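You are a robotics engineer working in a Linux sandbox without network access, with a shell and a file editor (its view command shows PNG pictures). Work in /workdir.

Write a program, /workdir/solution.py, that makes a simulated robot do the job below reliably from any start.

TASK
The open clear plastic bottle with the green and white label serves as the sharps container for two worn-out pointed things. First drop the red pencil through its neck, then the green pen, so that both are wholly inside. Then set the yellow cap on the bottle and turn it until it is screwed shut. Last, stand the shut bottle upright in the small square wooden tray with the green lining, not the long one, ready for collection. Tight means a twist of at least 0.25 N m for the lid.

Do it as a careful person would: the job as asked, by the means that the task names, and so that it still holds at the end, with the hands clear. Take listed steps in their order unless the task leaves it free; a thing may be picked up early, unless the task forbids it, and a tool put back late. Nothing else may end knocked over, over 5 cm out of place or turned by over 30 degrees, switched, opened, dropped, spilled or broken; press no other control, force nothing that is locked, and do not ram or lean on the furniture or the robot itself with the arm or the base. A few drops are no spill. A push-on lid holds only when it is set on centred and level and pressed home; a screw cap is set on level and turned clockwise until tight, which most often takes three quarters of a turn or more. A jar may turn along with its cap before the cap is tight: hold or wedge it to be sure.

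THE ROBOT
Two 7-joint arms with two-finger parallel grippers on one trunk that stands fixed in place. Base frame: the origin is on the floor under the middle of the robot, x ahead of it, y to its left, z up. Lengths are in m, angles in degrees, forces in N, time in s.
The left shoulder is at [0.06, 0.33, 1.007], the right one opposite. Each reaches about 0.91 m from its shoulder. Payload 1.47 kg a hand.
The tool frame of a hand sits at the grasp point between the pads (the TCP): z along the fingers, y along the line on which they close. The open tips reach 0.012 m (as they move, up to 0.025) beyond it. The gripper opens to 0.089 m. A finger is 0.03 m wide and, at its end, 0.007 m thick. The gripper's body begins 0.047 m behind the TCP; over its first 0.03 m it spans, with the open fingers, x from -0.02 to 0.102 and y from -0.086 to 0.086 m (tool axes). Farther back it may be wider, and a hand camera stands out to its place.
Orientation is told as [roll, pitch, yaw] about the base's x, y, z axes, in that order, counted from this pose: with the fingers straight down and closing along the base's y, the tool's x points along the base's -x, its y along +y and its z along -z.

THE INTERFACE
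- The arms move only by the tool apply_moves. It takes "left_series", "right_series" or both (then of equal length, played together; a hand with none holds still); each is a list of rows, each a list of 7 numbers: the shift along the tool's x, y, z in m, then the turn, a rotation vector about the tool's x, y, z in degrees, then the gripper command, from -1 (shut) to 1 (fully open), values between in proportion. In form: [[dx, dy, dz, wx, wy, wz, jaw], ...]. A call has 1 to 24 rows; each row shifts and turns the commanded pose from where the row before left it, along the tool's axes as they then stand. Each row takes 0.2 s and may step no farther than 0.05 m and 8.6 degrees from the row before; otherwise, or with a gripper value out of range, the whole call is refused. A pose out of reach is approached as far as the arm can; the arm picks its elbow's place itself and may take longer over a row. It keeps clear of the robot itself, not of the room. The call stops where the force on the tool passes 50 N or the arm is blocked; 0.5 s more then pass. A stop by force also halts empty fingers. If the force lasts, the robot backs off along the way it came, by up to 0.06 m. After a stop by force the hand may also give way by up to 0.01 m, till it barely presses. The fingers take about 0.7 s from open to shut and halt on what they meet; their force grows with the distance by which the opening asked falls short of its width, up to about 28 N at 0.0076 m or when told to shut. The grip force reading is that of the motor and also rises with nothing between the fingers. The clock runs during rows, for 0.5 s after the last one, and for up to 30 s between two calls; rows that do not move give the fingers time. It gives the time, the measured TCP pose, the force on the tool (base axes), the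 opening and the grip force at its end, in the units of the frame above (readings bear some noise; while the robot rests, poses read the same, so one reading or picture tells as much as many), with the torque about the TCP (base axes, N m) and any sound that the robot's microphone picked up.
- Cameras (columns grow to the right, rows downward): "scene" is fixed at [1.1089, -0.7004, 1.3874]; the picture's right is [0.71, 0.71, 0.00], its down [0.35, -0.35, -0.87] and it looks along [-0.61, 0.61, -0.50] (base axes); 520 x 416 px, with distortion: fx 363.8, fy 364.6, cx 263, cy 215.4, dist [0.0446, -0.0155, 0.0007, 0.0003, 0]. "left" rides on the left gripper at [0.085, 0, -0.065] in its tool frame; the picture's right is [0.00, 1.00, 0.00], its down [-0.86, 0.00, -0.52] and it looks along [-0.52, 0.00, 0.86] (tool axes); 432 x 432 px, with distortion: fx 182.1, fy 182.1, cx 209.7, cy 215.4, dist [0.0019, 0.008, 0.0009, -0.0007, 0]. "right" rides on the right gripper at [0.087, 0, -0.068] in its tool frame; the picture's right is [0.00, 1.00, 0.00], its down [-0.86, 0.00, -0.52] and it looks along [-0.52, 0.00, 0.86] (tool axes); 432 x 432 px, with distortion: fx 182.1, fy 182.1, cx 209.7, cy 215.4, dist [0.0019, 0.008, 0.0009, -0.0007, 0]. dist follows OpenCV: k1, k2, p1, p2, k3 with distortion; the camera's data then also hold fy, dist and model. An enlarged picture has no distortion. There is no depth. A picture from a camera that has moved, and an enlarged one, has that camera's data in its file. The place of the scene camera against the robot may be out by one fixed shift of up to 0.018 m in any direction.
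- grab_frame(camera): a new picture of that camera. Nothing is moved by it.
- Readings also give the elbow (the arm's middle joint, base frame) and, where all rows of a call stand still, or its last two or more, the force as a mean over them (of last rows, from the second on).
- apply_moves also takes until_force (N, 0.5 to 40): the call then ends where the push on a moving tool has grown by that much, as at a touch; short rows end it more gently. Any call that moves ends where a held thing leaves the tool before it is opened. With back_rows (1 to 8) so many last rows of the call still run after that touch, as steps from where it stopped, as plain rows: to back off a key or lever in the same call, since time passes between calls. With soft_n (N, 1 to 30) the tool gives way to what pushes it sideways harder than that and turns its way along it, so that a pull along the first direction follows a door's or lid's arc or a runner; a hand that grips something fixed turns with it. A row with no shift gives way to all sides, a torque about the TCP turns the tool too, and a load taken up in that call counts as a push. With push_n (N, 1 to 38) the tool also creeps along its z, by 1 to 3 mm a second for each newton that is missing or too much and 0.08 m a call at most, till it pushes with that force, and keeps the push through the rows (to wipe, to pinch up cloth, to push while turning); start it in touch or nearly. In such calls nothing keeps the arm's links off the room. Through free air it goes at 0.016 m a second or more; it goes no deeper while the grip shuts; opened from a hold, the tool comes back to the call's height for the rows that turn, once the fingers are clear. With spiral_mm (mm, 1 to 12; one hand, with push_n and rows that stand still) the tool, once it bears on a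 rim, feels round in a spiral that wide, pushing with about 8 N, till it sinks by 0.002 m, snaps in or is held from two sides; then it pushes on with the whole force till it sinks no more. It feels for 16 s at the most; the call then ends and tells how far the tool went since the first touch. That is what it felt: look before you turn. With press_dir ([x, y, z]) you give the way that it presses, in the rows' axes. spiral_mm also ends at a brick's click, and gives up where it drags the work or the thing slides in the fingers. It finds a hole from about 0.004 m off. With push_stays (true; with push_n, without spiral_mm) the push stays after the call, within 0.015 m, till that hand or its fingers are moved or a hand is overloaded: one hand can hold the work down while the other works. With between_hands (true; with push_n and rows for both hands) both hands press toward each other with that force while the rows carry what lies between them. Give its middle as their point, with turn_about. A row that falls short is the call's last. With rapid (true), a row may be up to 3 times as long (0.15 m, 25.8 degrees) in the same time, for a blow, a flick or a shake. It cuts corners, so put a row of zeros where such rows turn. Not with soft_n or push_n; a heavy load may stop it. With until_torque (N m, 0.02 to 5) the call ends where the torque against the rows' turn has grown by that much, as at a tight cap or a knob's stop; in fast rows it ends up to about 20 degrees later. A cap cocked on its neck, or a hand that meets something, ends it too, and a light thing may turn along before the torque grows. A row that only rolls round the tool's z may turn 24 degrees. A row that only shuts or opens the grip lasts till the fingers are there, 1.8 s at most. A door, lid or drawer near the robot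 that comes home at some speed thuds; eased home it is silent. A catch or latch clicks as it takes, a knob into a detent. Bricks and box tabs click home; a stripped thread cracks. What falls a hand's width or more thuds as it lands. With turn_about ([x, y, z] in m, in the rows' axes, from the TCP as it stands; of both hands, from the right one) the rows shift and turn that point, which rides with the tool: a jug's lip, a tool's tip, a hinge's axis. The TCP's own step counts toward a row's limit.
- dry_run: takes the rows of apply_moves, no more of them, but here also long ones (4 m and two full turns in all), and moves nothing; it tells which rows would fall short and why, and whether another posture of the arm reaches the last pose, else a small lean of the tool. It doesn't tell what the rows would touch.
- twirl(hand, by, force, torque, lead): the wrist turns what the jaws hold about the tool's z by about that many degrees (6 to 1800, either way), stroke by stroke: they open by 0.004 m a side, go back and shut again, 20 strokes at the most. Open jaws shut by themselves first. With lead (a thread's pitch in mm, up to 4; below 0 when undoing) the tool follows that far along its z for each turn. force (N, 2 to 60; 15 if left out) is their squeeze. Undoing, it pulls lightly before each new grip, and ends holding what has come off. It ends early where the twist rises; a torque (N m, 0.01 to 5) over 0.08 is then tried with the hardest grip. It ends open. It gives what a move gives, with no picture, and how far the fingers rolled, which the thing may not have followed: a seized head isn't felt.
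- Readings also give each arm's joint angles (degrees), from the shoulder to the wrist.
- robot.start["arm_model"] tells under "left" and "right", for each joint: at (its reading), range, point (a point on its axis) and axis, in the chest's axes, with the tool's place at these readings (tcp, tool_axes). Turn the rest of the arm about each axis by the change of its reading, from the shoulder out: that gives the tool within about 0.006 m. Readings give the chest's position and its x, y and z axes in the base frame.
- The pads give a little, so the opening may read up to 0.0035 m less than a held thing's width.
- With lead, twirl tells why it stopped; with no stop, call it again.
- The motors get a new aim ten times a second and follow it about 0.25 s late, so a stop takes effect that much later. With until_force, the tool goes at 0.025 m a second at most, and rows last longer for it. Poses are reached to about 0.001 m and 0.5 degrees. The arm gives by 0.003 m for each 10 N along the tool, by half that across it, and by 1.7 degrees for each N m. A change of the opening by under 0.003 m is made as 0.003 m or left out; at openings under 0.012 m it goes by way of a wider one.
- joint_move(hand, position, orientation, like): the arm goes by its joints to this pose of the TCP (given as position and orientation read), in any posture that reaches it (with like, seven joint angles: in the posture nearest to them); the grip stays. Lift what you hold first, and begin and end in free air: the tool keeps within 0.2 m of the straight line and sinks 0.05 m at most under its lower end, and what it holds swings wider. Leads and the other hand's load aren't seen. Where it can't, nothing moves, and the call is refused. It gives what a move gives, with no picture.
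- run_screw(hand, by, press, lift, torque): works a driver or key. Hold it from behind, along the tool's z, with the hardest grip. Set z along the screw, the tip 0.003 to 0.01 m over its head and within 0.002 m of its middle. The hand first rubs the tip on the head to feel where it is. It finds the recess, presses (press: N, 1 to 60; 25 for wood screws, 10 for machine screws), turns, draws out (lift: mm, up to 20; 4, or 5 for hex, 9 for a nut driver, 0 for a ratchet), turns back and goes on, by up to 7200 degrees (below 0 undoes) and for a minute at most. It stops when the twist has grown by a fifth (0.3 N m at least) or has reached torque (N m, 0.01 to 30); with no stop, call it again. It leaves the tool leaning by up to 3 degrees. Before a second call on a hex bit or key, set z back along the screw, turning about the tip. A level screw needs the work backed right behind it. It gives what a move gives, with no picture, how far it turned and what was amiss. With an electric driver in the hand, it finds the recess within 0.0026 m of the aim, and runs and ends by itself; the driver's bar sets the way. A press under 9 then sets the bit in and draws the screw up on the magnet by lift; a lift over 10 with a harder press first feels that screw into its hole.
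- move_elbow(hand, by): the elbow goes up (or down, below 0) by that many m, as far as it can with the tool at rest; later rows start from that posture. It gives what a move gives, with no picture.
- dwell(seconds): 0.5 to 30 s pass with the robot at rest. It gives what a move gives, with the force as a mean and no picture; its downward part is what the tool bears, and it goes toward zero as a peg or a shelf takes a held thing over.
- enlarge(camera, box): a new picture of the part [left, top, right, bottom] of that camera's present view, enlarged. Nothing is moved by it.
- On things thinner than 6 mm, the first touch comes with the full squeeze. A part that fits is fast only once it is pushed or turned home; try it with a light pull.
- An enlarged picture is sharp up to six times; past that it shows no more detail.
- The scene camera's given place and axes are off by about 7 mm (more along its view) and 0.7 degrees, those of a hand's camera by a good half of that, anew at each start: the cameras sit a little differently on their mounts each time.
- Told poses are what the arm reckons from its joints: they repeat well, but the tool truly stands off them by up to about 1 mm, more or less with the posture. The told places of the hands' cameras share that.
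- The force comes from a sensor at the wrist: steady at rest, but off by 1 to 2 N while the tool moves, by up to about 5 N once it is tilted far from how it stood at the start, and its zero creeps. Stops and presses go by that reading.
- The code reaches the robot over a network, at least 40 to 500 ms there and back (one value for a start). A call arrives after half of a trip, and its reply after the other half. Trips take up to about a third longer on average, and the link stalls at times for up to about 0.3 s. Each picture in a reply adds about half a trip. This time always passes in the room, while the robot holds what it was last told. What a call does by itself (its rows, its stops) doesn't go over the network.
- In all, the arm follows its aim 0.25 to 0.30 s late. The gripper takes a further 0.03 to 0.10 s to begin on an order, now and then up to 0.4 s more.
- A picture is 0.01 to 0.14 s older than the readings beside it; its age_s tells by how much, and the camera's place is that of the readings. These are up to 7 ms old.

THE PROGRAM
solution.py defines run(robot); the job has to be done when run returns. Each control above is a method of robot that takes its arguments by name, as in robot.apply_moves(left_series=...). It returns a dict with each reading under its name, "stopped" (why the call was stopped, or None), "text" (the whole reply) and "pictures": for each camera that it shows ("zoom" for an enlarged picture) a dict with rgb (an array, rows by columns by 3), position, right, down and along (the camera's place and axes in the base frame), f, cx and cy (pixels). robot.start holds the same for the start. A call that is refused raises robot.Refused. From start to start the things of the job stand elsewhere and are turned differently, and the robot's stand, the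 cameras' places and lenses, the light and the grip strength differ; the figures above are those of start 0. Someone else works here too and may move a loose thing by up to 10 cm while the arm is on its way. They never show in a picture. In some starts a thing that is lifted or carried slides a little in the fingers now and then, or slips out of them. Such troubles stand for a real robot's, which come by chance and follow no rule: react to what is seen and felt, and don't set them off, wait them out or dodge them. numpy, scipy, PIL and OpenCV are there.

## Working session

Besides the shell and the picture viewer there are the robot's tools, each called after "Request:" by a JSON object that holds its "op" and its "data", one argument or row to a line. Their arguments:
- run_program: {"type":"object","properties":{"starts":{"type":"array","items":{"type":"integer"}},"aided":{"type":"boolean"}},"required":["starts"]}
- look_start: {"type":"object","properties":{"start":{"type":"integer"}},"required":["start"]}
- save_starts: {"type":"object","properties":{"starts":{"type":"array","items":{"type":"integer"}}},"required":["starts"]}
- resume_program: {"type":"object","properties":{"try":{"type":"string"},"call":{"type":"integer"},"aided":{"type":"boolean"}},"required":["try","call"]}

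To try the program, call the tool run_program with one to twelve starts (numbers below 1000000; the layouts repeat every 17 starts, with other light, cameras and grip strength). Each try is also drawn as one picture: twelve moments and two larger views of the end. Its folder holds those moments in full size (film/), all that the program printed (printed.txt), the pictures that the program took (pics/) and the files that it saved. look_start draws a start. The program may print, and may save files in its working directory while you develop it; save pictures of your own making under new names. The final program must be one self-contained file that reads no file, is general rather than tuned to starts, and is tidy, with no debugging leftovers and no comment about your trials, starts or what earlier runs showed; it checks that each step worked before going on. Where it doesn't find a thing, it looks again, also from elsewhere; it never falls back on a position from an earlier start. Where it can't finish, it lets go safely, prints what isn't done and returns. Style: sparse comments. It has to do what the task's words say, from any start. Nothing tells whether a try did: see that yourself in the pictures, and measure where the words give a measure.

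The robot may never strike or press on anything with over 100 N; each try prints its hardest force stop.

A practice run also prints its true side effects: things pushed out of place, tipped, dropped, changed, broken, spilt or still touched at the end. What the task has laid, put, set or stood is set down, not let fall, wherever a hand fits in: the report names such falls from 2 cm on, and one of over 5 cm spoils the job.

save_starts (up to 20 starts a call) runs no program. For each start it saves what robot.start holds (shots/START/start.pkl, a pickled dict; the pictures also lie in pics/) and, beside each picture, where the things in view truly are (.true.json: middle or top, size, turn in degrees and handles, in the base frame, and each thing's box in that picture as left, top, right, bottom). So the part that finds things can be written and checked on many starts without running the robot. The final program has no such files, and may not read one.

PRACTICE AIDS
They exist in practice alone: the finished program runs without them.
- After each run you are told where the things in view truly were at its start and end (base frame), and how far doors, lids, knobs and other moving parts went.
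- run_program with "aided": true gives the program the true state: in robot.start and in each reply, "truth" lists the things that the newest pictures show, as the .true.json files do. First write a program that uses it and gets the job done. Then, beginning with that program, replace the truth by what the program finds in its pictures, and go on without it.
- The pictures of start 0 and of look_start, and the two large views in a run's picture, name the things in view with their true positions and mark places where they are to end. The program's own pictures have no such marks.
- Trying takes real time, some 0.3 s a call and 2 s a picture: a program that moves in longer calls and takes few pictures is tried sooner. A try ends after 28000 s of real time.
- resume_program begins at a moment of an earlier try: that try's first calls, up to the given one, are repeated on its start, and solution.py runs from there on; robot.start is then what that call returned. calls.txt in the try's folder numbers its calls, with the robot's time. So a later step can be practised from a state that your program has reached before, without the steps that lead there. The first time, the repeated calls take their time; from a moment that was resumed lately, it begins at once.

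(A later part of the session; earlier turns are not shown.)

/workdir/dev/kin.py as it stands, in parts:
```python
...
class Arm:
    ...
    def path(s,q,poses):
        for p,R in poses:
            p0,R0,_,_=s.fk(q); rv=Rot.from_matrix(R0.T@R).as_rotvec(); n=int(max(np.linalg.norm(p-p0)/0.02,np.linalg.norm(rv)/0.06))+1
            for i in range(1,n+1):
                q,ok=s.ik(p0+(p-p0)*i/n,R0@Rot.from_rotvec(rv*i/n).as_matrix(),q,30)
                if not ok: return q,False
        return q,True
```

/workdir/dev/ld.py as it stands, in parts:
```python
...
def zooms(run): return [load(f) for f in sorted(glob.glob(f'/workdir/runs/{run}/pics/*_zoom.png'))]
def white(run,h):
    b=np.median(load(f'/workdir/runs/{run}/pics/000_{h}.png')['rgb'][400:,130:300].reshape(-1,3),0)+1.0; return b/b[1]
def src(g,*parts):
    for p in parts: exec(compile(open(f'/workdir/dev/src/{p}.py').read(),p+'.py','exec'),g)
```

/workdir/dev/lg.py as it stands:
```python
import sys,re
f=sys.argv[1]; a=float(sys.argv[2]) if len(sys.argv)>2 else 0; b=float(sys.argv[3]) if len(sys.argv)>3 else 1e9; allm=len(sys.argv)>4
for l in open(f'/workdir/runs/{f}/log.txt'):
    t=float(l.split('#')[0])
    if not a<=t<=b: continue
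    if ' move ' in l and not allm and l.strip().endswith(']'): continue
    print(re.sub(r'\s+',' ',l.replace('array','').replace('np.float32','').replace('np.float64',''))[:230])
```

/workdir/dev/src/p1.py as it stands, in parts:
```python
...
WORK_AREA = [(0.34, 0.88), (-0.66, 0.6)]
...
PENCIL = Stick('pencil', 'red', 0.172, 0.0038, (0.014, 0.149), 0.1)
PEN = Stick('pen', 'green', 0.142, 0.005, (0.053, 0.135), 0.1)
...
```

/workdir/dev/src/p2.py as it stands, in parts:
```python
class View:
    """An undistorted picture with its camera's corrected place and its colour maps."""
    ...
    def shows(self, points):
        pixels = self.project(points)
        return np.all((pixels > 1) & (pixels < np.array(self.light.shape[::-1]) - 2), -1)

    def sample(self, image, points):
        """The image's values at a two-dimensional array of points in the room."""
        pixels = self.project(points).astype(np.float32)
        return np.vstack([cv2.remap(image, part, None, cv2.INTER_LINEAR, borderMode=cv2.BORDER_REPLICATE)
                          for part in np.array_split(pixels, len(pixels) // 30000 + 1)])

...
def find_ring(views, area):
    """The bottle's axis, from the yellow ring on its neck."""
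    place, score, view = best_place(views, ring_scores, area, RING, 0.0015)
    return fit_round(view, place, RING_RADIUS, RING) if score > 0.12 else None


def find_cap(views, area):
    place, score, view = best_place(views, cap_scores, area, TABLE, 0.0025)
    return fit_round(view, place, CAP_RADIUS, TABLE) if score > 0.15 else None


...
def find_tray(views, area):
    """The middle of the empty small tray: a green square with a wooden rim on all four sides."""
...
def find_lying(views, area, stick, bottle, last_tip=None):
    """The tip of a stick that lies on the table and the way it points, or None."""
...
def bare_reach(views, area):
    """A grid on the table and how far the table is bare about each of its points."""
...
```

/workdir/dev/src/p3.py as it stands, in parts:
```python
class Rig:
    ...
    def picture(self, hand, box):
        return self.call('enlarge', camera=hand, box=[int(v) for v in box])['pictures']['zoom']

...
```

```bash
cd /workdir; python3 dev/lg.py 009_start2 0 300 all | head -70; echo; python3 dev/lg.py 009_start11 0 300 all
```

```text
2.4#5 survey [ 0.6377 -0.1412 0.9475] [0.2976 0. ] 
16.9#8 move left [0.615, -0.123, 1.025, 200.806, 15.888, -12.955] miss [0.3, -0.1, 0.9, -0.0, 0.2, 0.0] j [67, 42, -48, 65, 36, 64, 44] 
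16.9#9 near left find_ring 0.01 [ 0.6351 -0.1353 0.9475] [0.1934] 0.9333333333333333 0.0012428284766562506 
21.1#11 move left [0.614, -0.118, 1.026, 21.029, 14.772, -11.95] miss [-0.1, 0.1, -0.2, 0.6, 0.4, 0.1] j [50, 35, -18, 66, 12, 61, -125] 
21.1#12 near left find_ring 0.01 [ 0.6388 -0.1372 0.9475] [0.2764] 0.9111111111111111 0.0011306430490184466 
24.0#13 move left [0.518, -0.085, 1.102, -23.251, 42.264, -18.159] miss [0.8, 0.1, 0.2, -0.1, -0.4, -0.3] j [64, 0, -20, 113, -34, 27, -134] 
24.0#14 near left find_ring 0.01 [ 0.6368 -0.1383 0.9475] [0.3643] 0.7555555555555555 0.0009907365845840932 
24.0#14 calib left [ 1.2 -1.1 1.8] [0.01 0.07 0.02] cost 0.5 [ 0.6365 -0.1364 0.9475] [ 0. -0. 0. -0. 0.1 -0. 0. -0.1 0. ] 
32.3#16 move right [0.631, 0.035, 1.03, 386.629, 0.0, 0.0] miss [2.5, -0.4, 2.9, -0.3, -0.1, 0.3] j [35, 42, -5, 48, 4, 84, -175] 
34.0#17 move right [0.631, 0.035, 0.906, 386.629, 0.0, 0.0] miss [-0.2, -0.6, 0.2, -0.2, -0.1, -0.0] j [34, 47, -3, 58, 3, 75, -175] 
34.0#18 stick pencil (([ 0.5403, -0.0134, 0.7538]), ([-0.879 , -0.4769, -0. ])) [(0.64, -0.19), (0.64, 0.5), (0.48, 0.09), (0.48, -0.01)] 
36.1#19 move right [0.628, 0.034, 0.821, 386.683, 0.0, 0.0] miss [0.1, 0.0, 0.1, 0.2, 0.0, 0.0] j [34, 50, -2, 67, 2, 63, -175] 
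36.1#20 stick pencil (([ 0.5418, -0.0093, 0.7538]), ([-0.8761, -0.4822, -0. ])) [(1.0, -0.75), (1.0, 1.1), (0.63, -0.38), (0.63, -3.01)] 
38.0#21 move right [0.629, 0.039, 0.794, 386.96, 0.0, 0.0] miss [-0.2, 0.4, -0.1, -0.1, -0.1, -0.0] j [34, 53, -2, 66, 2, 61, -175] 
40.3#22 move right [0.629, 0.039, 0.776, 386.96, 0.0, 0.0] miss [0.5, 0.3, -0.6, -0.1, 0.0, 0.0] j [34, 55, -1, 66, 1, 59, -175] 
41.5#23 move right [0.629, 0.039, 0.776, 386.96, 0.0, 0.0] miss [0.5, 0.2, -0.6, -0.1, 0.0, 0.0] j [34, 55, -1, 66, 1, 59, -175] 
42.6#24 picked -0.0006000000000000449 0.0 [-0.1, 0.1, -0.1] 
42.6#24 TROUBLE drop the pencil in the pencil is not in the fingers 
53.6#33 survey [ 0.6368 -0.1366 0.9475] [0.2658 0. ] 
64.2#35 move right [0.7, 0.045, 1.03, 384.399, 0.0, 0.0] miss [0.2, -0.5, 0.6, 0.1, 0.1, 0.2] j [32, 44, -3, 50, 2, 67, -175] 
65.9#36 move right [0.7, 0.045, 0.906, 384.399, 0.0, 0.0] miss [0.2, -0.8, -0.3, 0.1, -0.2, -0.2] j [31, 54, -2, 49, 1, 66, -175] 
65.9#37 stick pencil (([ 0.6112, -0.0013, 0.7538]), ([-0.88 , -0.4751, -0. ])) [(0.71, -0.67), (0.71, 1.58), (0.48, 0.42), (0.48, -1.22)] 
68.1#38 move right [0.699, 0.046, 0.821, 384.498, 0.0, 0.0] miss [0.0, 0.5, 0.1, -0.0, -0.0, 0.2] j [31, 61, 0, 49, 1, 61, -174] 
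68.1#39 stick pencil (([ 0.611 , -0.0013, 0.7538]), ([-0.8796, -0.4757, -0. ])) [(1.0, -0.96), (1.0, 1.03), (0.64, -0.0), (0.64, -3.33)] 
69.9#40 move right [0.699, 0.046, 0.794, 384.508, 0.0, 0.0] miss [-0.2, 0.1, 0.1, 0.0, 0.2, -0.2] j [32, 63, -3, 51, 3, 58, -175] 
71.8#41 move right [0.699, 0.046, 0.776, 384.508, 0.0, 0.0] miss [0.4, 0.5, 1.7, 0.1, -0.2, 0.1] j [32, 66, -3, 48, 3, 58, -175] stopped in row 4 (right hand): the force on the tool changed by as much as was asked; the commanded p
73.2#42 move right [0.699, 0.046, 0.776, 384.508, 0.0, 0.0] miss [0.2, -0.6, 1.6, 0.0, 0.1, -0.3] j [32, 65, -3, 49, 3, 58, -175] 
74.6#43 picked 0.0017000000000000348 0.0073 [1.6, -0.6, 3.9] 
76.9#44 move right [0.699, 0.046, 1.03, 384.508, 0.0, 0.0] miss [-1.4, 1.0, -1.4, -0.1, 0.1, -0.2] j [31, 43, 0, 51, 0, 66, -174] 
90.4#47 move right [0.582, -0.246, 1.088, 63.552, 40.085, 80.58] miss [0.4, -0.2, 0.7, 0.1, -0.1, -0.0] j [84, -40, -85, 128, 71, 46, 54] 
94.3#48 move left [0.516, -0.084, 1.102, -23.349, 42.233, -18.231] miss [-0.9, -0.7, 0.3, 0.2, -0.0, -0.0] j [67, 0, -22, 114, -35, 27, -132] 
94.3#49 near left find_ring 0.01 [ 0.6363 -0.1359 0.9475] [0.3625] 0.8666666666666667 0.0009778963046516386 
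96.2#50 move right [0.626, -0.156, 1.083, 63.637, 39.965, 80.64] miss [-0.3, -0.2, 0.0, -0.0, 0.1, -0.0] j [106, -42, -92, 121, 81, 35, 46] 
96.2#51 held 0.84 0.7592592592592593 [ 0.0999 -0. 0.009 ] [ 0.9904 -0. -0.1381] 
96.2#51 ring [ 0.6365 -0.1361 0.9475] [ 0.6363 -0.1359 0.9475] 
98.0#52 move right [0.626, -0.156, 1.069, 63.637, 43.49, 87.752] miss [0.1, 0.3, -0.0, -0.1, 0.0, -0.2] j [108, -51, -95, 122, 85, 38, 36] 
101.1#53 move right [0.626, -0.156, 1.011, 63.637, 43.49, 87.752] miss [0.3, -0.1, -0.3, 0.1, 0.3, 0.1] j [112, -57, -102, 122, 84, 39, 28] 
101.1#54 held 0.8 0.7037037037037037 [ 0.1031 -0. 0.0089] [ 0.9913 -0. -0.1317] 
101.1#54 inserted -0.00030816819505163906 [ 0.6371 -0.1363 0.9475] [ 0.6363 -0.1359 0.9475] [ 0.6374 -0.1354 0.9096] [ 0.637 -0.1359 0.963 ] 
102.9#55 ['heard: thud'] 
104.7#56 move right [0.583, -0.243, 1.09, 63.832, 43.638, 87.968] miss [0.0, 0.1, -0.3, -0.2, 0.1, -0.2] j [87, -46, -89, 129, 76, 48, 45] 
104.7#57 after 0.009993439 -0.28831947 
104.7#57 TROUBLE drop the pencil in the pencil sticks out of the neck 

2.4#5 survey [ 0.5591 -0.0424 0.9475] [0.1204 0.233 ] 
8.3#10 survey [ 0.5596 -0.0426 0.9475] [0.12 0.2271] 
8.3#10 TROUBLE drop the pencil in there is no bare place for the bottle 
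20.9#19 survey [ 0.5594 -0.0423 0.9475] [0.1168 0.2246] 
26.5#24 survey [ 0.5593 -0.0424 0.9475] [0.1095 0.2337] 
26.5#24 TROUBLE drop the pencil in there is no bare place for the bottle 
```

```bash
cd /workdir; python3 dev/lg.py 009_start0 239 400 | grep -v ' turn ' | head -40; python3 dev/lg.py 009_start0 239 500 | grep ' turn ' | head -8;  python3 dev/lg.py 009_start7 135 152; ls runs/009_start7/pics | grep png | tr '\n' ' '; cat dev/ld.py dev/mont.py dev/lay.py
```

```text
239.8#134 near left find_cap 0.01 [0.5795 0.1703 0.75 ] [0.4623] 1.0 0.0005808959346438986 
241.2#136 near left find_cap 0.01 [0.5792 0.1703 0.75 ] [0.317] 0.9777777777777777 0.0001891101730913008 
245.4#140 cap picked 0.0315 [ 0.0002 -0.0002 0.001 -0.3255 -0.2129 -0.291 ] 
249.6#143 near left find_ring 0.01 [0.4629 0.0768 0.9475] [0.3468] 0.8444444444444444 0.00016833430554747859 
253.3#146 near left find_ring 0.01 [0.4633 0.0777 0.9475] [0.4199] 0.9777777777777777 0.00012839707047059318 
253.3#146 calib left [ 2.5 2.9 -12.5] [0.09 0.33 0.18] cost 8.0 [0.4631 0.0772 0.9475] [ 0.2 -0.1 -0.1 -0.2 0.1 -0.1] 
253.3#147 held cap [ 0.0026 -0.0003 0.0275] 1.0 -0.00027642005781863284 
256.5#151 move left [0.465, 0.075, 0.978, 308.0, 0.0, 0.0] miss [-0.0, -0.6, 12.8, 0.0, 0.0, 0.0] j [87, 2, -56, 112, 1, 67, 159] stopped in row 3 (left hand): the force on the tool changed by as much as was asked; the commanded p
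256.5#151 seated 0.012799999999999923 [0.465 0.0747 0.9913] [-0.2, -0.8, 1.3] 
256.5#151 TROUBLE screw the cap on the cap did not go over the neck 
286.6#165 survey [0.4609 0.0768 0.9475] [0.1321 0. ] 
301.8#170 near left find_ring 0.01 [0.4642 0.0761 0.9475] [0.3811] 0.8444444444444444 0.00115547942774473 
305.5#173 near left find_ring 0.01 [0.4633 0.0766 0.9475] [0.3688] 0.7555555555555555 0.0006117403382947525 
307.5#176 near left find_ring 0.01 [0.4633 0.0767 0.9475] [0.3284] 0.8 0.0006347386673326237 
311.9#179 hold 0.0612 [2.2, -2.9, 1.4] 
319.8#183 near left find_cap 0.01 [0.5792 0.1704 0.75 ] [0.4788] 1.0 0.0006137474726538522 
321.3#185 near left find_cap 0.01 [0.579 0.1708 0.75 ] [0.3315] 0.7111111111111111 -0.0001810270700181541 
326.1#189 cap picked 0.0311 [-0. 0.0003 0. -0.2542 0.1998 -0.0084] 
330.4#192 near left find_ring 0.01 [0.4625 0.0776 0.9475] [0.2604] 0.8666666666666667 0.00026561916566719516 
334.2#195 near left find_ring 0.01 [0.4624 0.0779 0.9475] [0.3497] 0.9555555555555556 0.00013214683907932623 
334.2#195 calib left [ 2.5 3. -12.6] [0.09 0.33 0.18] cost 8.1 [0.4624 0.0777 0.9475] [ 0.1 0. -0. -0.1 -0. -0. ] 
334.2#196 held cap [ 0.0019 -0.0008 0.0275] 1.0 -3.8328720707120234e-05 
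337.8#200 move left [0.464, 0.077, 0.978, 308.2, 0.0, 0.0] miss [0.3, -0.0, 5.4, -0.1, -0.1, 0.0] j [61, 1, -29, 113, 1, 66, 160] stopped in row 4 (left hand): the force on the tool changed by as much as was asked; the commanded p
337.8#200 seated 0.00539999999999996 [0.4645 0.0768 0.9839] [-1.0, -0.5, 1.1] 
344.4#201 turn [ 0.4639 0.0766 0.9826 187.9 -0.0137 0.0991] [-3.4, -0.2, 3.9] [0.05, 0.01, 0.03] 0.0311 None 
349.8#202 turn [ 0.4643 0.0775 0.9812 68.3 -0.0929 0.037 ] [-2.2, 0.7, 3.9] [0.11, 0.0, 0.03] 0.0311 None 
351.0#203 turn [ 0.464 0.0773 0.9812 59.1003 -0.2061 0.2399] [-1.5, -0.3, 2.1] [0.11, 0.05, -0.18] 0.0311 stopped in row 4 (left hand): the torque grew by the amount asked; the commanded pose is now the measured one 
351.9#204 turn [ 0.4644 0.0774 0.9811 56.7002 -0.1123 0.1934] [-1.2, -0.8, 1.6] [0.15, -0.1, -0.22] 0.0311 stopped in row 2 (left hand): the torque grew by the amount asked; the commanded pose is now the measured one 
352.9#205 turn [ 0.4643 0.0776 0.9811 54.6 -0.163 0.1159] [-1.1, -0.4, 1.2] [0.09, -0.07, -0.22] 0.0311 stopped in row 2 (left hand): the torque grew by the amount asked; the commanded pose is now the measured one 
353.8#206 turn [ 0.4646 0.0776 0.9811 52.5 -0.1587 0.1218] [-1.1, -0.5, 1.3] [0.12, -0.04, -0.28] 0.0311 stopped in row 2 (left hand): the torque grew by the amount asked; the commanded pose is now the measured one 
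354.7#207 turn [ 0.4647 0.0777 0.9811 50.7998 -0.2182 0.0489] [-0.6, -0.6, 1.0] [0.11, 0.0, -0.24] 0.0311 stopped in row 2 (left hand): the torque grew by the amount asked; the commanded pose is now the measured one 
355.6#208 turn [ 0.4653 0.0778 0.9812 49.1998 -0.2167 0.055 ] [-1.0, -0.7, 1.5] [0.12, -0.04, -0.33] 0.0311 stopped in row 2 (left hand): the torque grew by the amount asked; the commanded pose is now the measured one 
138.6#83 cap picked 0.0313 [-0.0007 0.0008 0.0006 0.3577 -0.3089 0.0677] 
142.9#86 near left find_ring 0.01 [0.5228 0.0232 0.9475] [0.3571] 0.8666666666666667 0.0003365689475824435 
147.2#89 near left find_ring 0.01 [0.5235 0.0247 0.9475] [0.3542] 0.9555555555555556 0.0002850510042117896 
147.2#89 calib left [1.7 2.6 3.1] [-0.17 0.34 0.24] cost 5.9 [0.5232 0.024 0.9475] [ 0.3 -0.2 -0.2 -0.3 0.2 -0.2] 
147.2#90 held cap [-0.0001 0.0003 0.0275] 0.9777777777777777 0.000875596641990572 
151.9#94 move left [0.523, 0.024, 0.978, 306.7, 0.0, 0.0] miss [0.5, -0.1, 9.1, 0.0, 0.2, 0.0] j [77, 23, -53, 93, 19, 73, 147] stopped in row 4 (left hand): the force on the tool changed by as much as was asked; the commanded pos
151.9#94 seated 0.009099999999999997 [0.5232 0.0237 0.9876] [-0.2, -0.5, 1.1] 
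151.9#94 TROUBLE screw the cap on the cap did not go over the neck 
000_left.png 000_right.png 000_scene.png 002_zoom.png 003_zoom.png 004_zoom.png 005_zoom.png 011_zoom.png 015_zoom.png 017_zoom.png 022_zoom.png 025_zoom.png 037_zoom.png 039_zoom.png 043_zoom.png 046_zoom.png 053_zoom.png 055_zoom.png 066_zoom.png 068_zoom.png 072_zoom.png 076_zoom.png 082_zoom.png 086_zoom.png 089_zoom.png 097_zoom.png 099_zoom.png 107_zoom.png 111_zoom.png 112_zoom.png 115_zoom.png 130_zoom.png 131_zoom.png 132_zoom.png 133_zoom.png 139_zoom.png 142_zoom.png 146_zoom.png 153_zoom.png 155_zoom.png 156_zoom.png 164_zoom.png 167_zoom.png 168_zoom.png 171_zoom.png import json,glob,cv2,numpy as np,sys,os
sys.path.insert(0,'/workdir/dev')
from lay import layout
np.set_printoptions(precision=3,suppress=True,linewidth=200)
def load(f):
    j=json.load(open(f[:-4]+'.json')); j={k:(np.array(v) if isinstance(v,list) else v) for k,v in j.items()}
    j['rgb']=cv2.imread(f)[:,:,::-1].copy(); j['file']=f; return j
def zooms(run): return [load(f) for f in sorted(glob.glob(f'/workdir/runs/{run}/pics/*_zoom.png'))]
def white(run,h):
    b=np.median(load(f'/workdir/runs/{run}/pics/000_{h}.png')['rgb'][400:,130:300].reshape(-1,3),0)+1.0; return b/b[1]
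def src(g,*parts):
    for p in parts: exec(compile(open(f'/workdir/dev/src/{p}.py').read(),p+'.py','exec'),g)
import sys, cv2, numpy as np, glob, os
def mont(files, out, cols=3, size=432, gamma=1.0):
    ims=[]
    for f in files:
        im = cv2.imread(f) if isinstance(f,str) else f
        s=size/max(im.shape[:2]); im=cv2.resize(im,None,fx=s,fy=s,interpolation=cv2.INTER_AREA if s<1 else cv2.INTER_CUBIC)
        if gamma!=1: im=(255*(im/255.)**gamma).astype(np.uint8)
        t=np.zeros((size,size,3),np.uint8); t[:im.shape[0],:im.shape[1]]=im[:size,:size]
        if isinstance(f,str): cv2.putText(t,os.path.basename(f)[:-4],(3,14),0,0.45,(0,255,255),1)
        ims.append(t)
    while len(ims)%cols: ims.append(np.zeros_like(ims[0]))
    cv2.imwrite(out,np.vstack([np.hstack(ims[i:i+cols]) for i in range(0,len(ims),cols)]))
if __name__=='__main__':
    mont(sys.argv[4:], '/workdir/pics/m.png', int(sys.argv[1]), int(sys.argv[2]), float(sys.argv[3]))
import json,glob,numpy as np
def layout(s):
    d={}
    for f in glob.glob(f'/workdir/shots/{s%17}/pics/*.true.json'):
        for t in json.load(open(f))['things']: d[t['name']]=t
    return {k:(np.array(v.get('centre',v.get('top'))[:2]),v['yaw']) for k,v in d.items()}
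if __name__=='__main__':
    for s in range(17):
        L=layout(s); print(s,{k:(v[0].tolist(),round(v[1])) for k,v in sorted(L.items())})
```

```bash
cd /workdir; python3 - <<'E'
import sys; sys.path.insert(0,'dev')
from ld import *
for r in ('009_start0','009_start7'):
    for z in zooms(r):
        print(r,z['file'][-12:],z['position'],z['along'],round(z['f']), z.get('time'))
E
```

```text
009_start0 002_zoom.png [0.512 0.183 1.242] [ 0.547  0.039 -0.836] 366 None
009_start0 003_zoom.png [0.512 0.183 1.242] [ 0.547  0.04  -0.836] 366 None
009_start0 004_zoom.png [ 0.512 -0.183  1.244] [ 0.544 -0.039 -0.838] 366 None
009_start0 005_zoom.png [ 0.511 -0.183  1.244] [ 0.544 -0.039 -0.838] 366 None
009_start0 011_zoom.png [0.561 0.182 1.094] [-0.419 -0.3   -0.857] 1092 None
009_start0 015_zoom.png [0.418 0.089 1.095] [ 0.419  0.303 -0.856] 1092 None
009_start0 017_zoom.png [0.248 0.122 1.088] [ 0.975  0.036 -0.222] 1093 None
009_start0 022_zoom.png [ 0.475 -0.232  0.975] [-0.211 -0.468 -0.858] 240 None
009_start0 025_zoom.png [ 0.48  -0.232  0.888] [-0.215 -0.472 -0.855] 301 None
009_start0 041_zoom.png [0.512 0.184 1.242] [ 0.543  0.032 -0.839] 366 None
009_start0 042_zoom.png [0.512 0.184 1.242] [ 0.543  0.032 -0.839] 366 None
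009_start0 043_zoom.png [ 0.512 -0.184  1.247] [ 0.543 -0.038 -0.839] 366 None
009_start0 044_zoom.png [ 0.512 -0.184  1.247] [ 0.543 -0.039 -0.839] 366 None
009_start0 051_zoom.png [ 0.509 -0.09   0.973] [-0.121  0.504 -0.855] 240 None
009_start0 054_zoom.png [ 0.509 -0.101  0.888] [-0.122  0.505 -0.855] 299 None
009_start0 064_zoom.png [0.246 0.124 1.089] [ 0.974  0.037 -0.224] 1093 None
009_start0 066_zoom.png [0.246 0.125 1.089] [ 0.974  0.038 -0.225] 468 None
009_start0 070_zoom.png [0.246 0.124 1.089] [ 0.974  0.038 -0.225] 486 None
009_start0 073_zoom.png [0.246 0.124 1.089] [ 0.974  0.038 -0.225] 562 None
009_start0 082_zoom.png [ 0.548 -0.469  0.973] [ 0.478 -0.195 -0.856] 227 None
009_start0 084_zoom.png [ 0.55  -0.469  0.889] [ 0.479 -0.202 -0.854] 282 None
009_start0 091_zoom.png [ 0.545 -0.487  0.974] [ 0.507 -0.096 -0.857] 228 None
009_start0 098_zoom.png [ 0.55  -0.467  0.975] [ 0.476 -0.199 -0.857] 228 None
009_start0 100_zoom.png [ 0.55  -0.468  0.888] [ 0.475 -0.199 -0.857] 280 None
009_start0 111_zoom.png [0.248 0.124 1.088] [ 0.975  0.034 -0.219] 1092 None
009_start0 113_zoom.png [0.248 0.125 1.088] [ 0.975  0.035 -0.22 ] 463 None
009_start0 117_zoom.png [0.248 0.124 1.088] [ 0.975  0.034 -0.22 ] 480 None
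009_start0 120_zoom.png [0.248 0.124 1.088] [ 0.975  0.034 -0.22 ] 554 None
009_start0 125_zoom.png [0.512 0.184 1.242] [ 0.545  0.037 -0.838] 366 None
009_start0 126_zoom.png [0.512 0.184 1.242] [ 0.545  0.037 -0.838] 366 None
009_start0 127_zoom.png [ 0.512 -0.184  1.245] [ 0.546 -0.041 -0.837] 366 None
009_start0 128_zoom.png [ 0.512 -0.184  1.245] [ 0.546 -0.042 -0.837] 366 None
009_start0 132_zoom.png [0.532 0.104 1.102] [-0.275  0.178 -0.945] 1093 None
009_start0 149_zoom.png [0.224 0.075 1.088] [ 0.976 -0.003 -0.219] 1092 None
009_start0 152_zoom.png [0.224 0.075 1.088] [ 0.974 -0.001 -0.225] 1093 None
009_start0 156_zoom.png [0.223 0.074 1.088] [ 0.976  0.009 -0.219] 1092 None
009_start0 164_zoom.png [0.663 0.166 0.975] [-0.514  0.028 -0.858] 1092 None
009_start0 166_zoom.png [0.663 0.168 0.885] [-0.518  0.014 -0.855] 1034 None
009_start0 173_zoom.png [0.516 0.009 1.093] [-0.317  0.416 -0.852] 1092 None
009_start0 177_zoom.png [0.409 0.144 1.095] [ 0.317 -0.405 -0.857] 1092 None
009_start0 178_zoom.png [0.409 0.144 1.095] [ 0.317 -0.406 -0.857] 894 None
009_start0 181_zoom.png [0.411 0.142 1.061] [ 0.319 -0.408 -0.856] 873 None
009_start0 195_zoom.png [0.511 0.183 1.243] [ 0.547  0.043 -0.836] 366 None
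009_start0 196_zoom.png [0.511 0.183 1.243] [ 0.547  0.043 -0.836] 366 None
009_start0 197_zoom.png [ 0.512 -0.184  1.244] [ 0.543 -0.038 -0.839] 366 None
009_start0 198_zoom.png [ 0.512 -0.184  1.244] [ 0.543 -0.038 -0.839] 366 None
009_start0 204_zoom.png [0.22  0.075 1.086] [ 0.976  0.002 -0.219] 1092 None
009_start0 207_zoom.png [0.224 0.076 1.088] [ 0.976  0.002 -0.22 ] 1093 None
009_start0 210_zoom.png [0.222 0.076 1.089] [ 0.974  0.001 -0.226] 1093 None
009_start0 218_zoom.png [0.664 0.168 0.974] [-0.514  0.022 -0.858] 1092 None
009_start0 220_zoom.png [0.662 0.167 0.885] [-0.513  0.018 -0.858] 1034 None
009_start0 227_zoom.png [0.515 0.011 1.095] [-0.32   0.407 -0.856] 1093 None
009_start0 230_zoom.png [0.409 0.145 1.094] [ 0.322 -0.408 -0.854] 1092 None
009_start0 231_zoom.png [0.409 0.145 1.094] [ 0.322 -0.408 -0.854] 894 None
009_start0 235_zoom.png [0.41  0.144 1.062] [ 0.322 -0.409 -0.854] 874 None
009_start7 002_zoom.png [0.511 0.185 1.245] [ 0.543  0.039 -0.839] 366 None
009_start7 003_zoom.png [0.511 0.185 1.245] [ 0.543  0.039 -0.839] 366 None
009_start7 004_zoom.png [ 0.511 -0.184  1.245] [ 0.547 -0.037 -0.836] 366 None
009_start7 005_zoom.png [ 0.511 -0.184  1.245] [ 0.547 -0.037 -0.836] 366 None
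009_start7 011_zoom.png [0.601 0.064 1.098] [-0.464 -0.235 -0.854] 1092 None
009_start7 015_zoom.png [ 0.448 -0.01   1.098] [ 0.459  0.231 -0.858] 1092 None
009_start7 017_zoom.png [0.283 0.052 1.087] [ 0.966 -0.133 -0.221] 1093 None
009_start7 022_zoom.png [ 0.633 -0.057  0.975] [ 0.093 -0.507 -0.857] 242 None
009_start7 025_zoom.png [ 0.635 -0.048  0.888] [ 0.086 -0.509 -0.856] 301 None
009_start7 037_zoom.png [0.287 0.055 1.088] [ 0.966 -0.129 -0.223] 1092 None
009_start7 039_zoom.png [0.287 0.055 1.088] [ 0.966 -0.128 -0.223] 458 None
009_start7 043_zoom.png [0.287 0.055 1.088] [ 0.966 -0.129 -0.223] 474 None
009_start7 046_zoom.png [0.287 0.055 1.088] [ 0.966 -0.129 -0.223] 546 None
009_start7 053_zoom.png [ 0.609 -0.479  0.974] [-0.327  0.4   -0.857] 227 None
009_start7 055_zoom.png [ 0.612 -0.479  0.889] [-0.314  0.412 -0.855] 282 None
009_start7 066_zoom.png [0.286 0.055 1.087] [ 0.966 -0.129 -0.222] 1093 None
009_start7 068_zoom.png [0.286 0.055 1.087] [ 0.966 -0.129 -0.223] 458 None
009_start7 072_zoom.png [0.286 0.055 1.087] [ 0.966 -0.129 -0.222] 480 None
009_start7 076_zoom.png [0.286 0.055 1.087] [ 0.966 -0.129 -0.223] 554 None
009_start7 082_zoom.png [0.285 0.056 1.088] [ 0.965 -0.134 -0.227] 1092 None
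009_start7 086_zoom.png [0.286 0.055 1.087] [ 0.967 -0.134 -0.219] 1092 None
009_start7 089_zoom.png [0.285 0.054 1.088] [ 0.966 -0.128 -0.224] 1093 None
009_start7 097_zoom.png [0.702 0.122 0.977] [-0.443  0.27  -0.855] 1092 None
009_start7 099_zoom.png [0.704 0.128 0.887] [-0.443  0.265 -0.856] 1063 None
009_start7 107_zoom.png [ 0.574 -0.045  1.097] [-0.302  0.418 -0.857] 1093 None
009_start7 111_zoom.png [0.47  0.094 1.097] [ 0.312 -0.414 -0.855] 1092 None
009_start7 112_zoom.png [0.47  0.094 1.097] [ 0.312 -0.414 -0.855] 914 None
009_start7 115_zoom.png [0.471 0.094 1.064] [ 0.312 -0.414 -0.855] 894 None
009_start7 130_zoom.png [0.511 0.185 1.244] [ 0.546  0.038 -0.837] 366 None
009_start7 131_zoom.png [0.511 0.185 1.244] [ 0.546  0.038 -0.837] 366 None
009_start7 132_zoom.png [ 0.511 -0.183  1.244] [ 0.544 -0.038 -0.838] 366 None
009_start7 133_zoom.png [ 0.511 -0.183  1.244] [ 0.544 -0.038 -0.838] 366 None
009_start7 139_zoom.png [0.287 0.056 1.088] [ 0.967 -0.13  -0.221] 1092 None
009_start7 142_zoom.png [0.285 0.056 1.088] [ 0.967 -0.13  -0.221] 1092 None
009_start7 146_zoom.png [0.285 0.055 1.088] [ 0.965 -0.13  -0.23 ] 1092 None
009_start7 153_zoom.png [0.709 0.128 0.978] [-0.445  0.265 -0.856] 1092 None
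009_start7 155_zoom.png [0.706 0.128 0.888] [-0.444  0.265 -0.856] 1063 None
009_start7 156_zoom.png [0.706 0.128 0.888] [-0.444  0.264 -0.856] 232 None
009_start7 164_zoom.png [ 0.573 -0.045  1.098] [-0.306  0.416 -0.856] 1092 None
009_start7 167_zoom.png [0.471 0.096 1.096] [ 0.315 -0.416 -0.853] 1092 None
009_start7 168_zoom.png [0.471 0.096 1.096] [ 0.315 -0.416 -0.853] 914 None
009_start7 171_zoom.png [0.472 0.094 1.064] [ 0.307 -0.415 -0.856] 893 None
```

```bash
cd /workdir; python3 dev/mont.py 4 380 0.8 runs/009_start0/pics/{178,181,231,235}_zoom.png runs/009_start7/pics/{112,115,168,171}_zoom.png
```

```text
(no output)
```

View /workdir/pics/m.png

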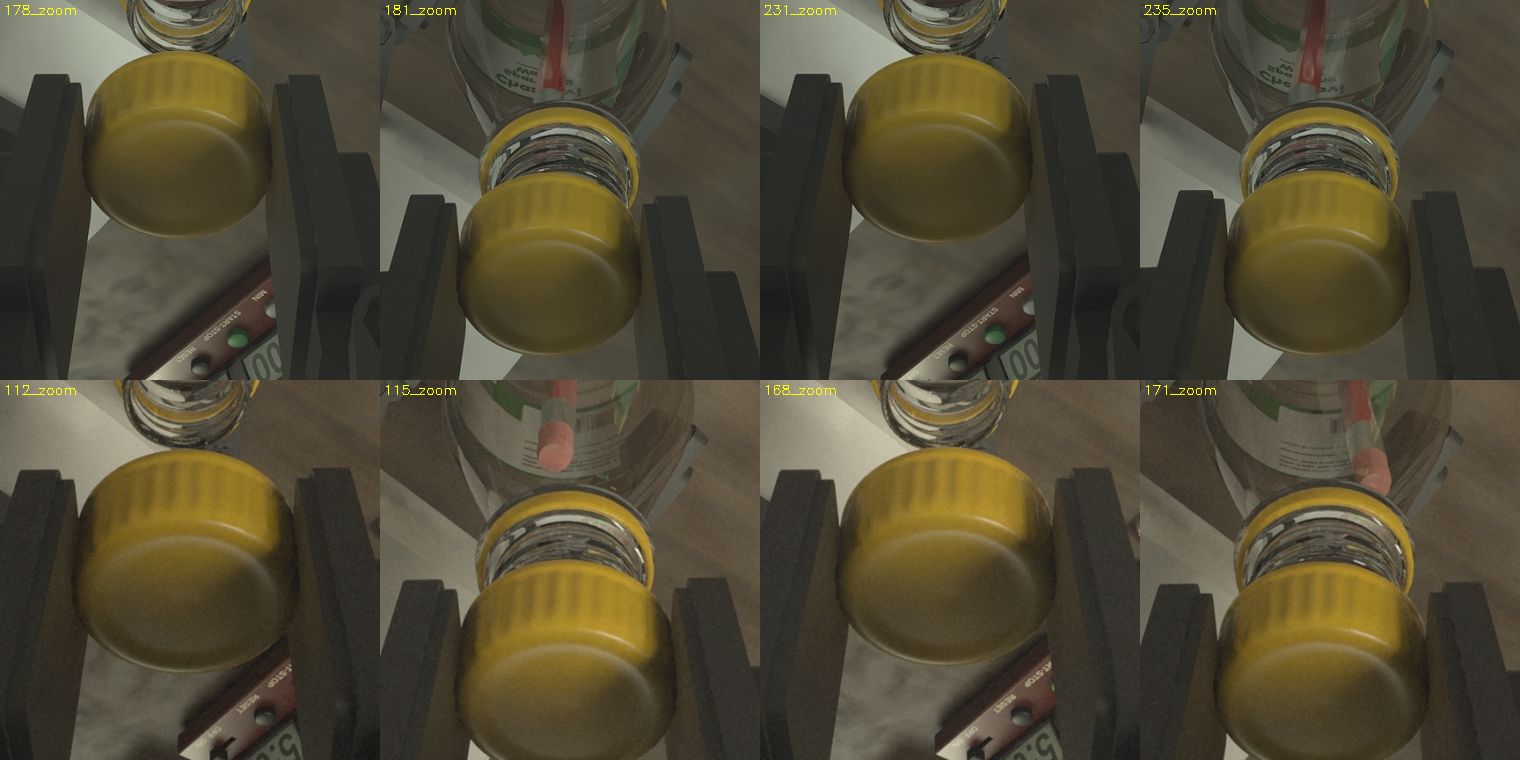

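```bash
cd /workdir; cat > dev/t6.py <<'E'
import sys; sys.path.insert(0,'dev')
from ld import *
g=globals(); src(g,'p1','p2','p3','p4')
run=sys.argv[1]; i0=int(sys.argv[2])
Z=zooms(run)[i0:i0+4]
views=[View(dict(Z[i],rgb=np.hstack([Z[i]['rgb'],Z[i+1]['rgb']])),np.zeros(6),white(run,h)) for i,h in ((0,'left'),(2,'right'))]
b=find_ring(views,WORK_AREA); cap=find_cap(views,WORK_AREA); tray=find_tray(views,WORK_AREA)
pc=find_lying(views,WORK_AREA,PENCIL,b); pn=find_lying(views,WORK_AREA,PEN,b)
print(b,cap,tray,pc,pn)
grid,bare=bare_reach(views,WORK_AREA)
im=np.zeros(grid.shape[:2]+(3,),np.uint8)
outs=[]
for v in views:
    o=np.dstack([v.sample(v.picture['rgb'][...,c].astype(np.float32),grid) for c in (2,1,0)])*v.shows(grid)[...,None]
    outs.append(np.clip(o*1.5,0,255).astype(np.uint8))
o=outs[0].copy()*0; o[...,1]=np.clip(bare/0.06*255,0,255); o[...,2]=255*(bare>0.042); outs.append(o)
out=np.vstack([o[::-1,::-1] for o in outs]); cv2.imwrite('pics/m.png',cv2.resize(out,None,fx=1.8,fy=1.8))
E
python3 dev/t6.py 009_start11 0; python3 dev/lay.py | sed -n 12p
```

```text
[ 0.5591 -0.0424  0.9475] [0.6321 0.1212 0.75  ] [0.6359 0.2079 0.755 ] (array([0.6314, 0.0559, 0.7538]), array([-0.0195,  0.9998,  0.    ])) (array([ 0.7254, -0.4922,  0.755 ]), array([0.9733, 0.2296, 0.    ]))
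11 {'pen': ([0.658, -0.509], 14), 'pencil': ([0.634, -0.031], 91), 'water bottle': ([0.563, -0.049], 59), 'weighing tray': ([0.639, 0.199], 94)}
```

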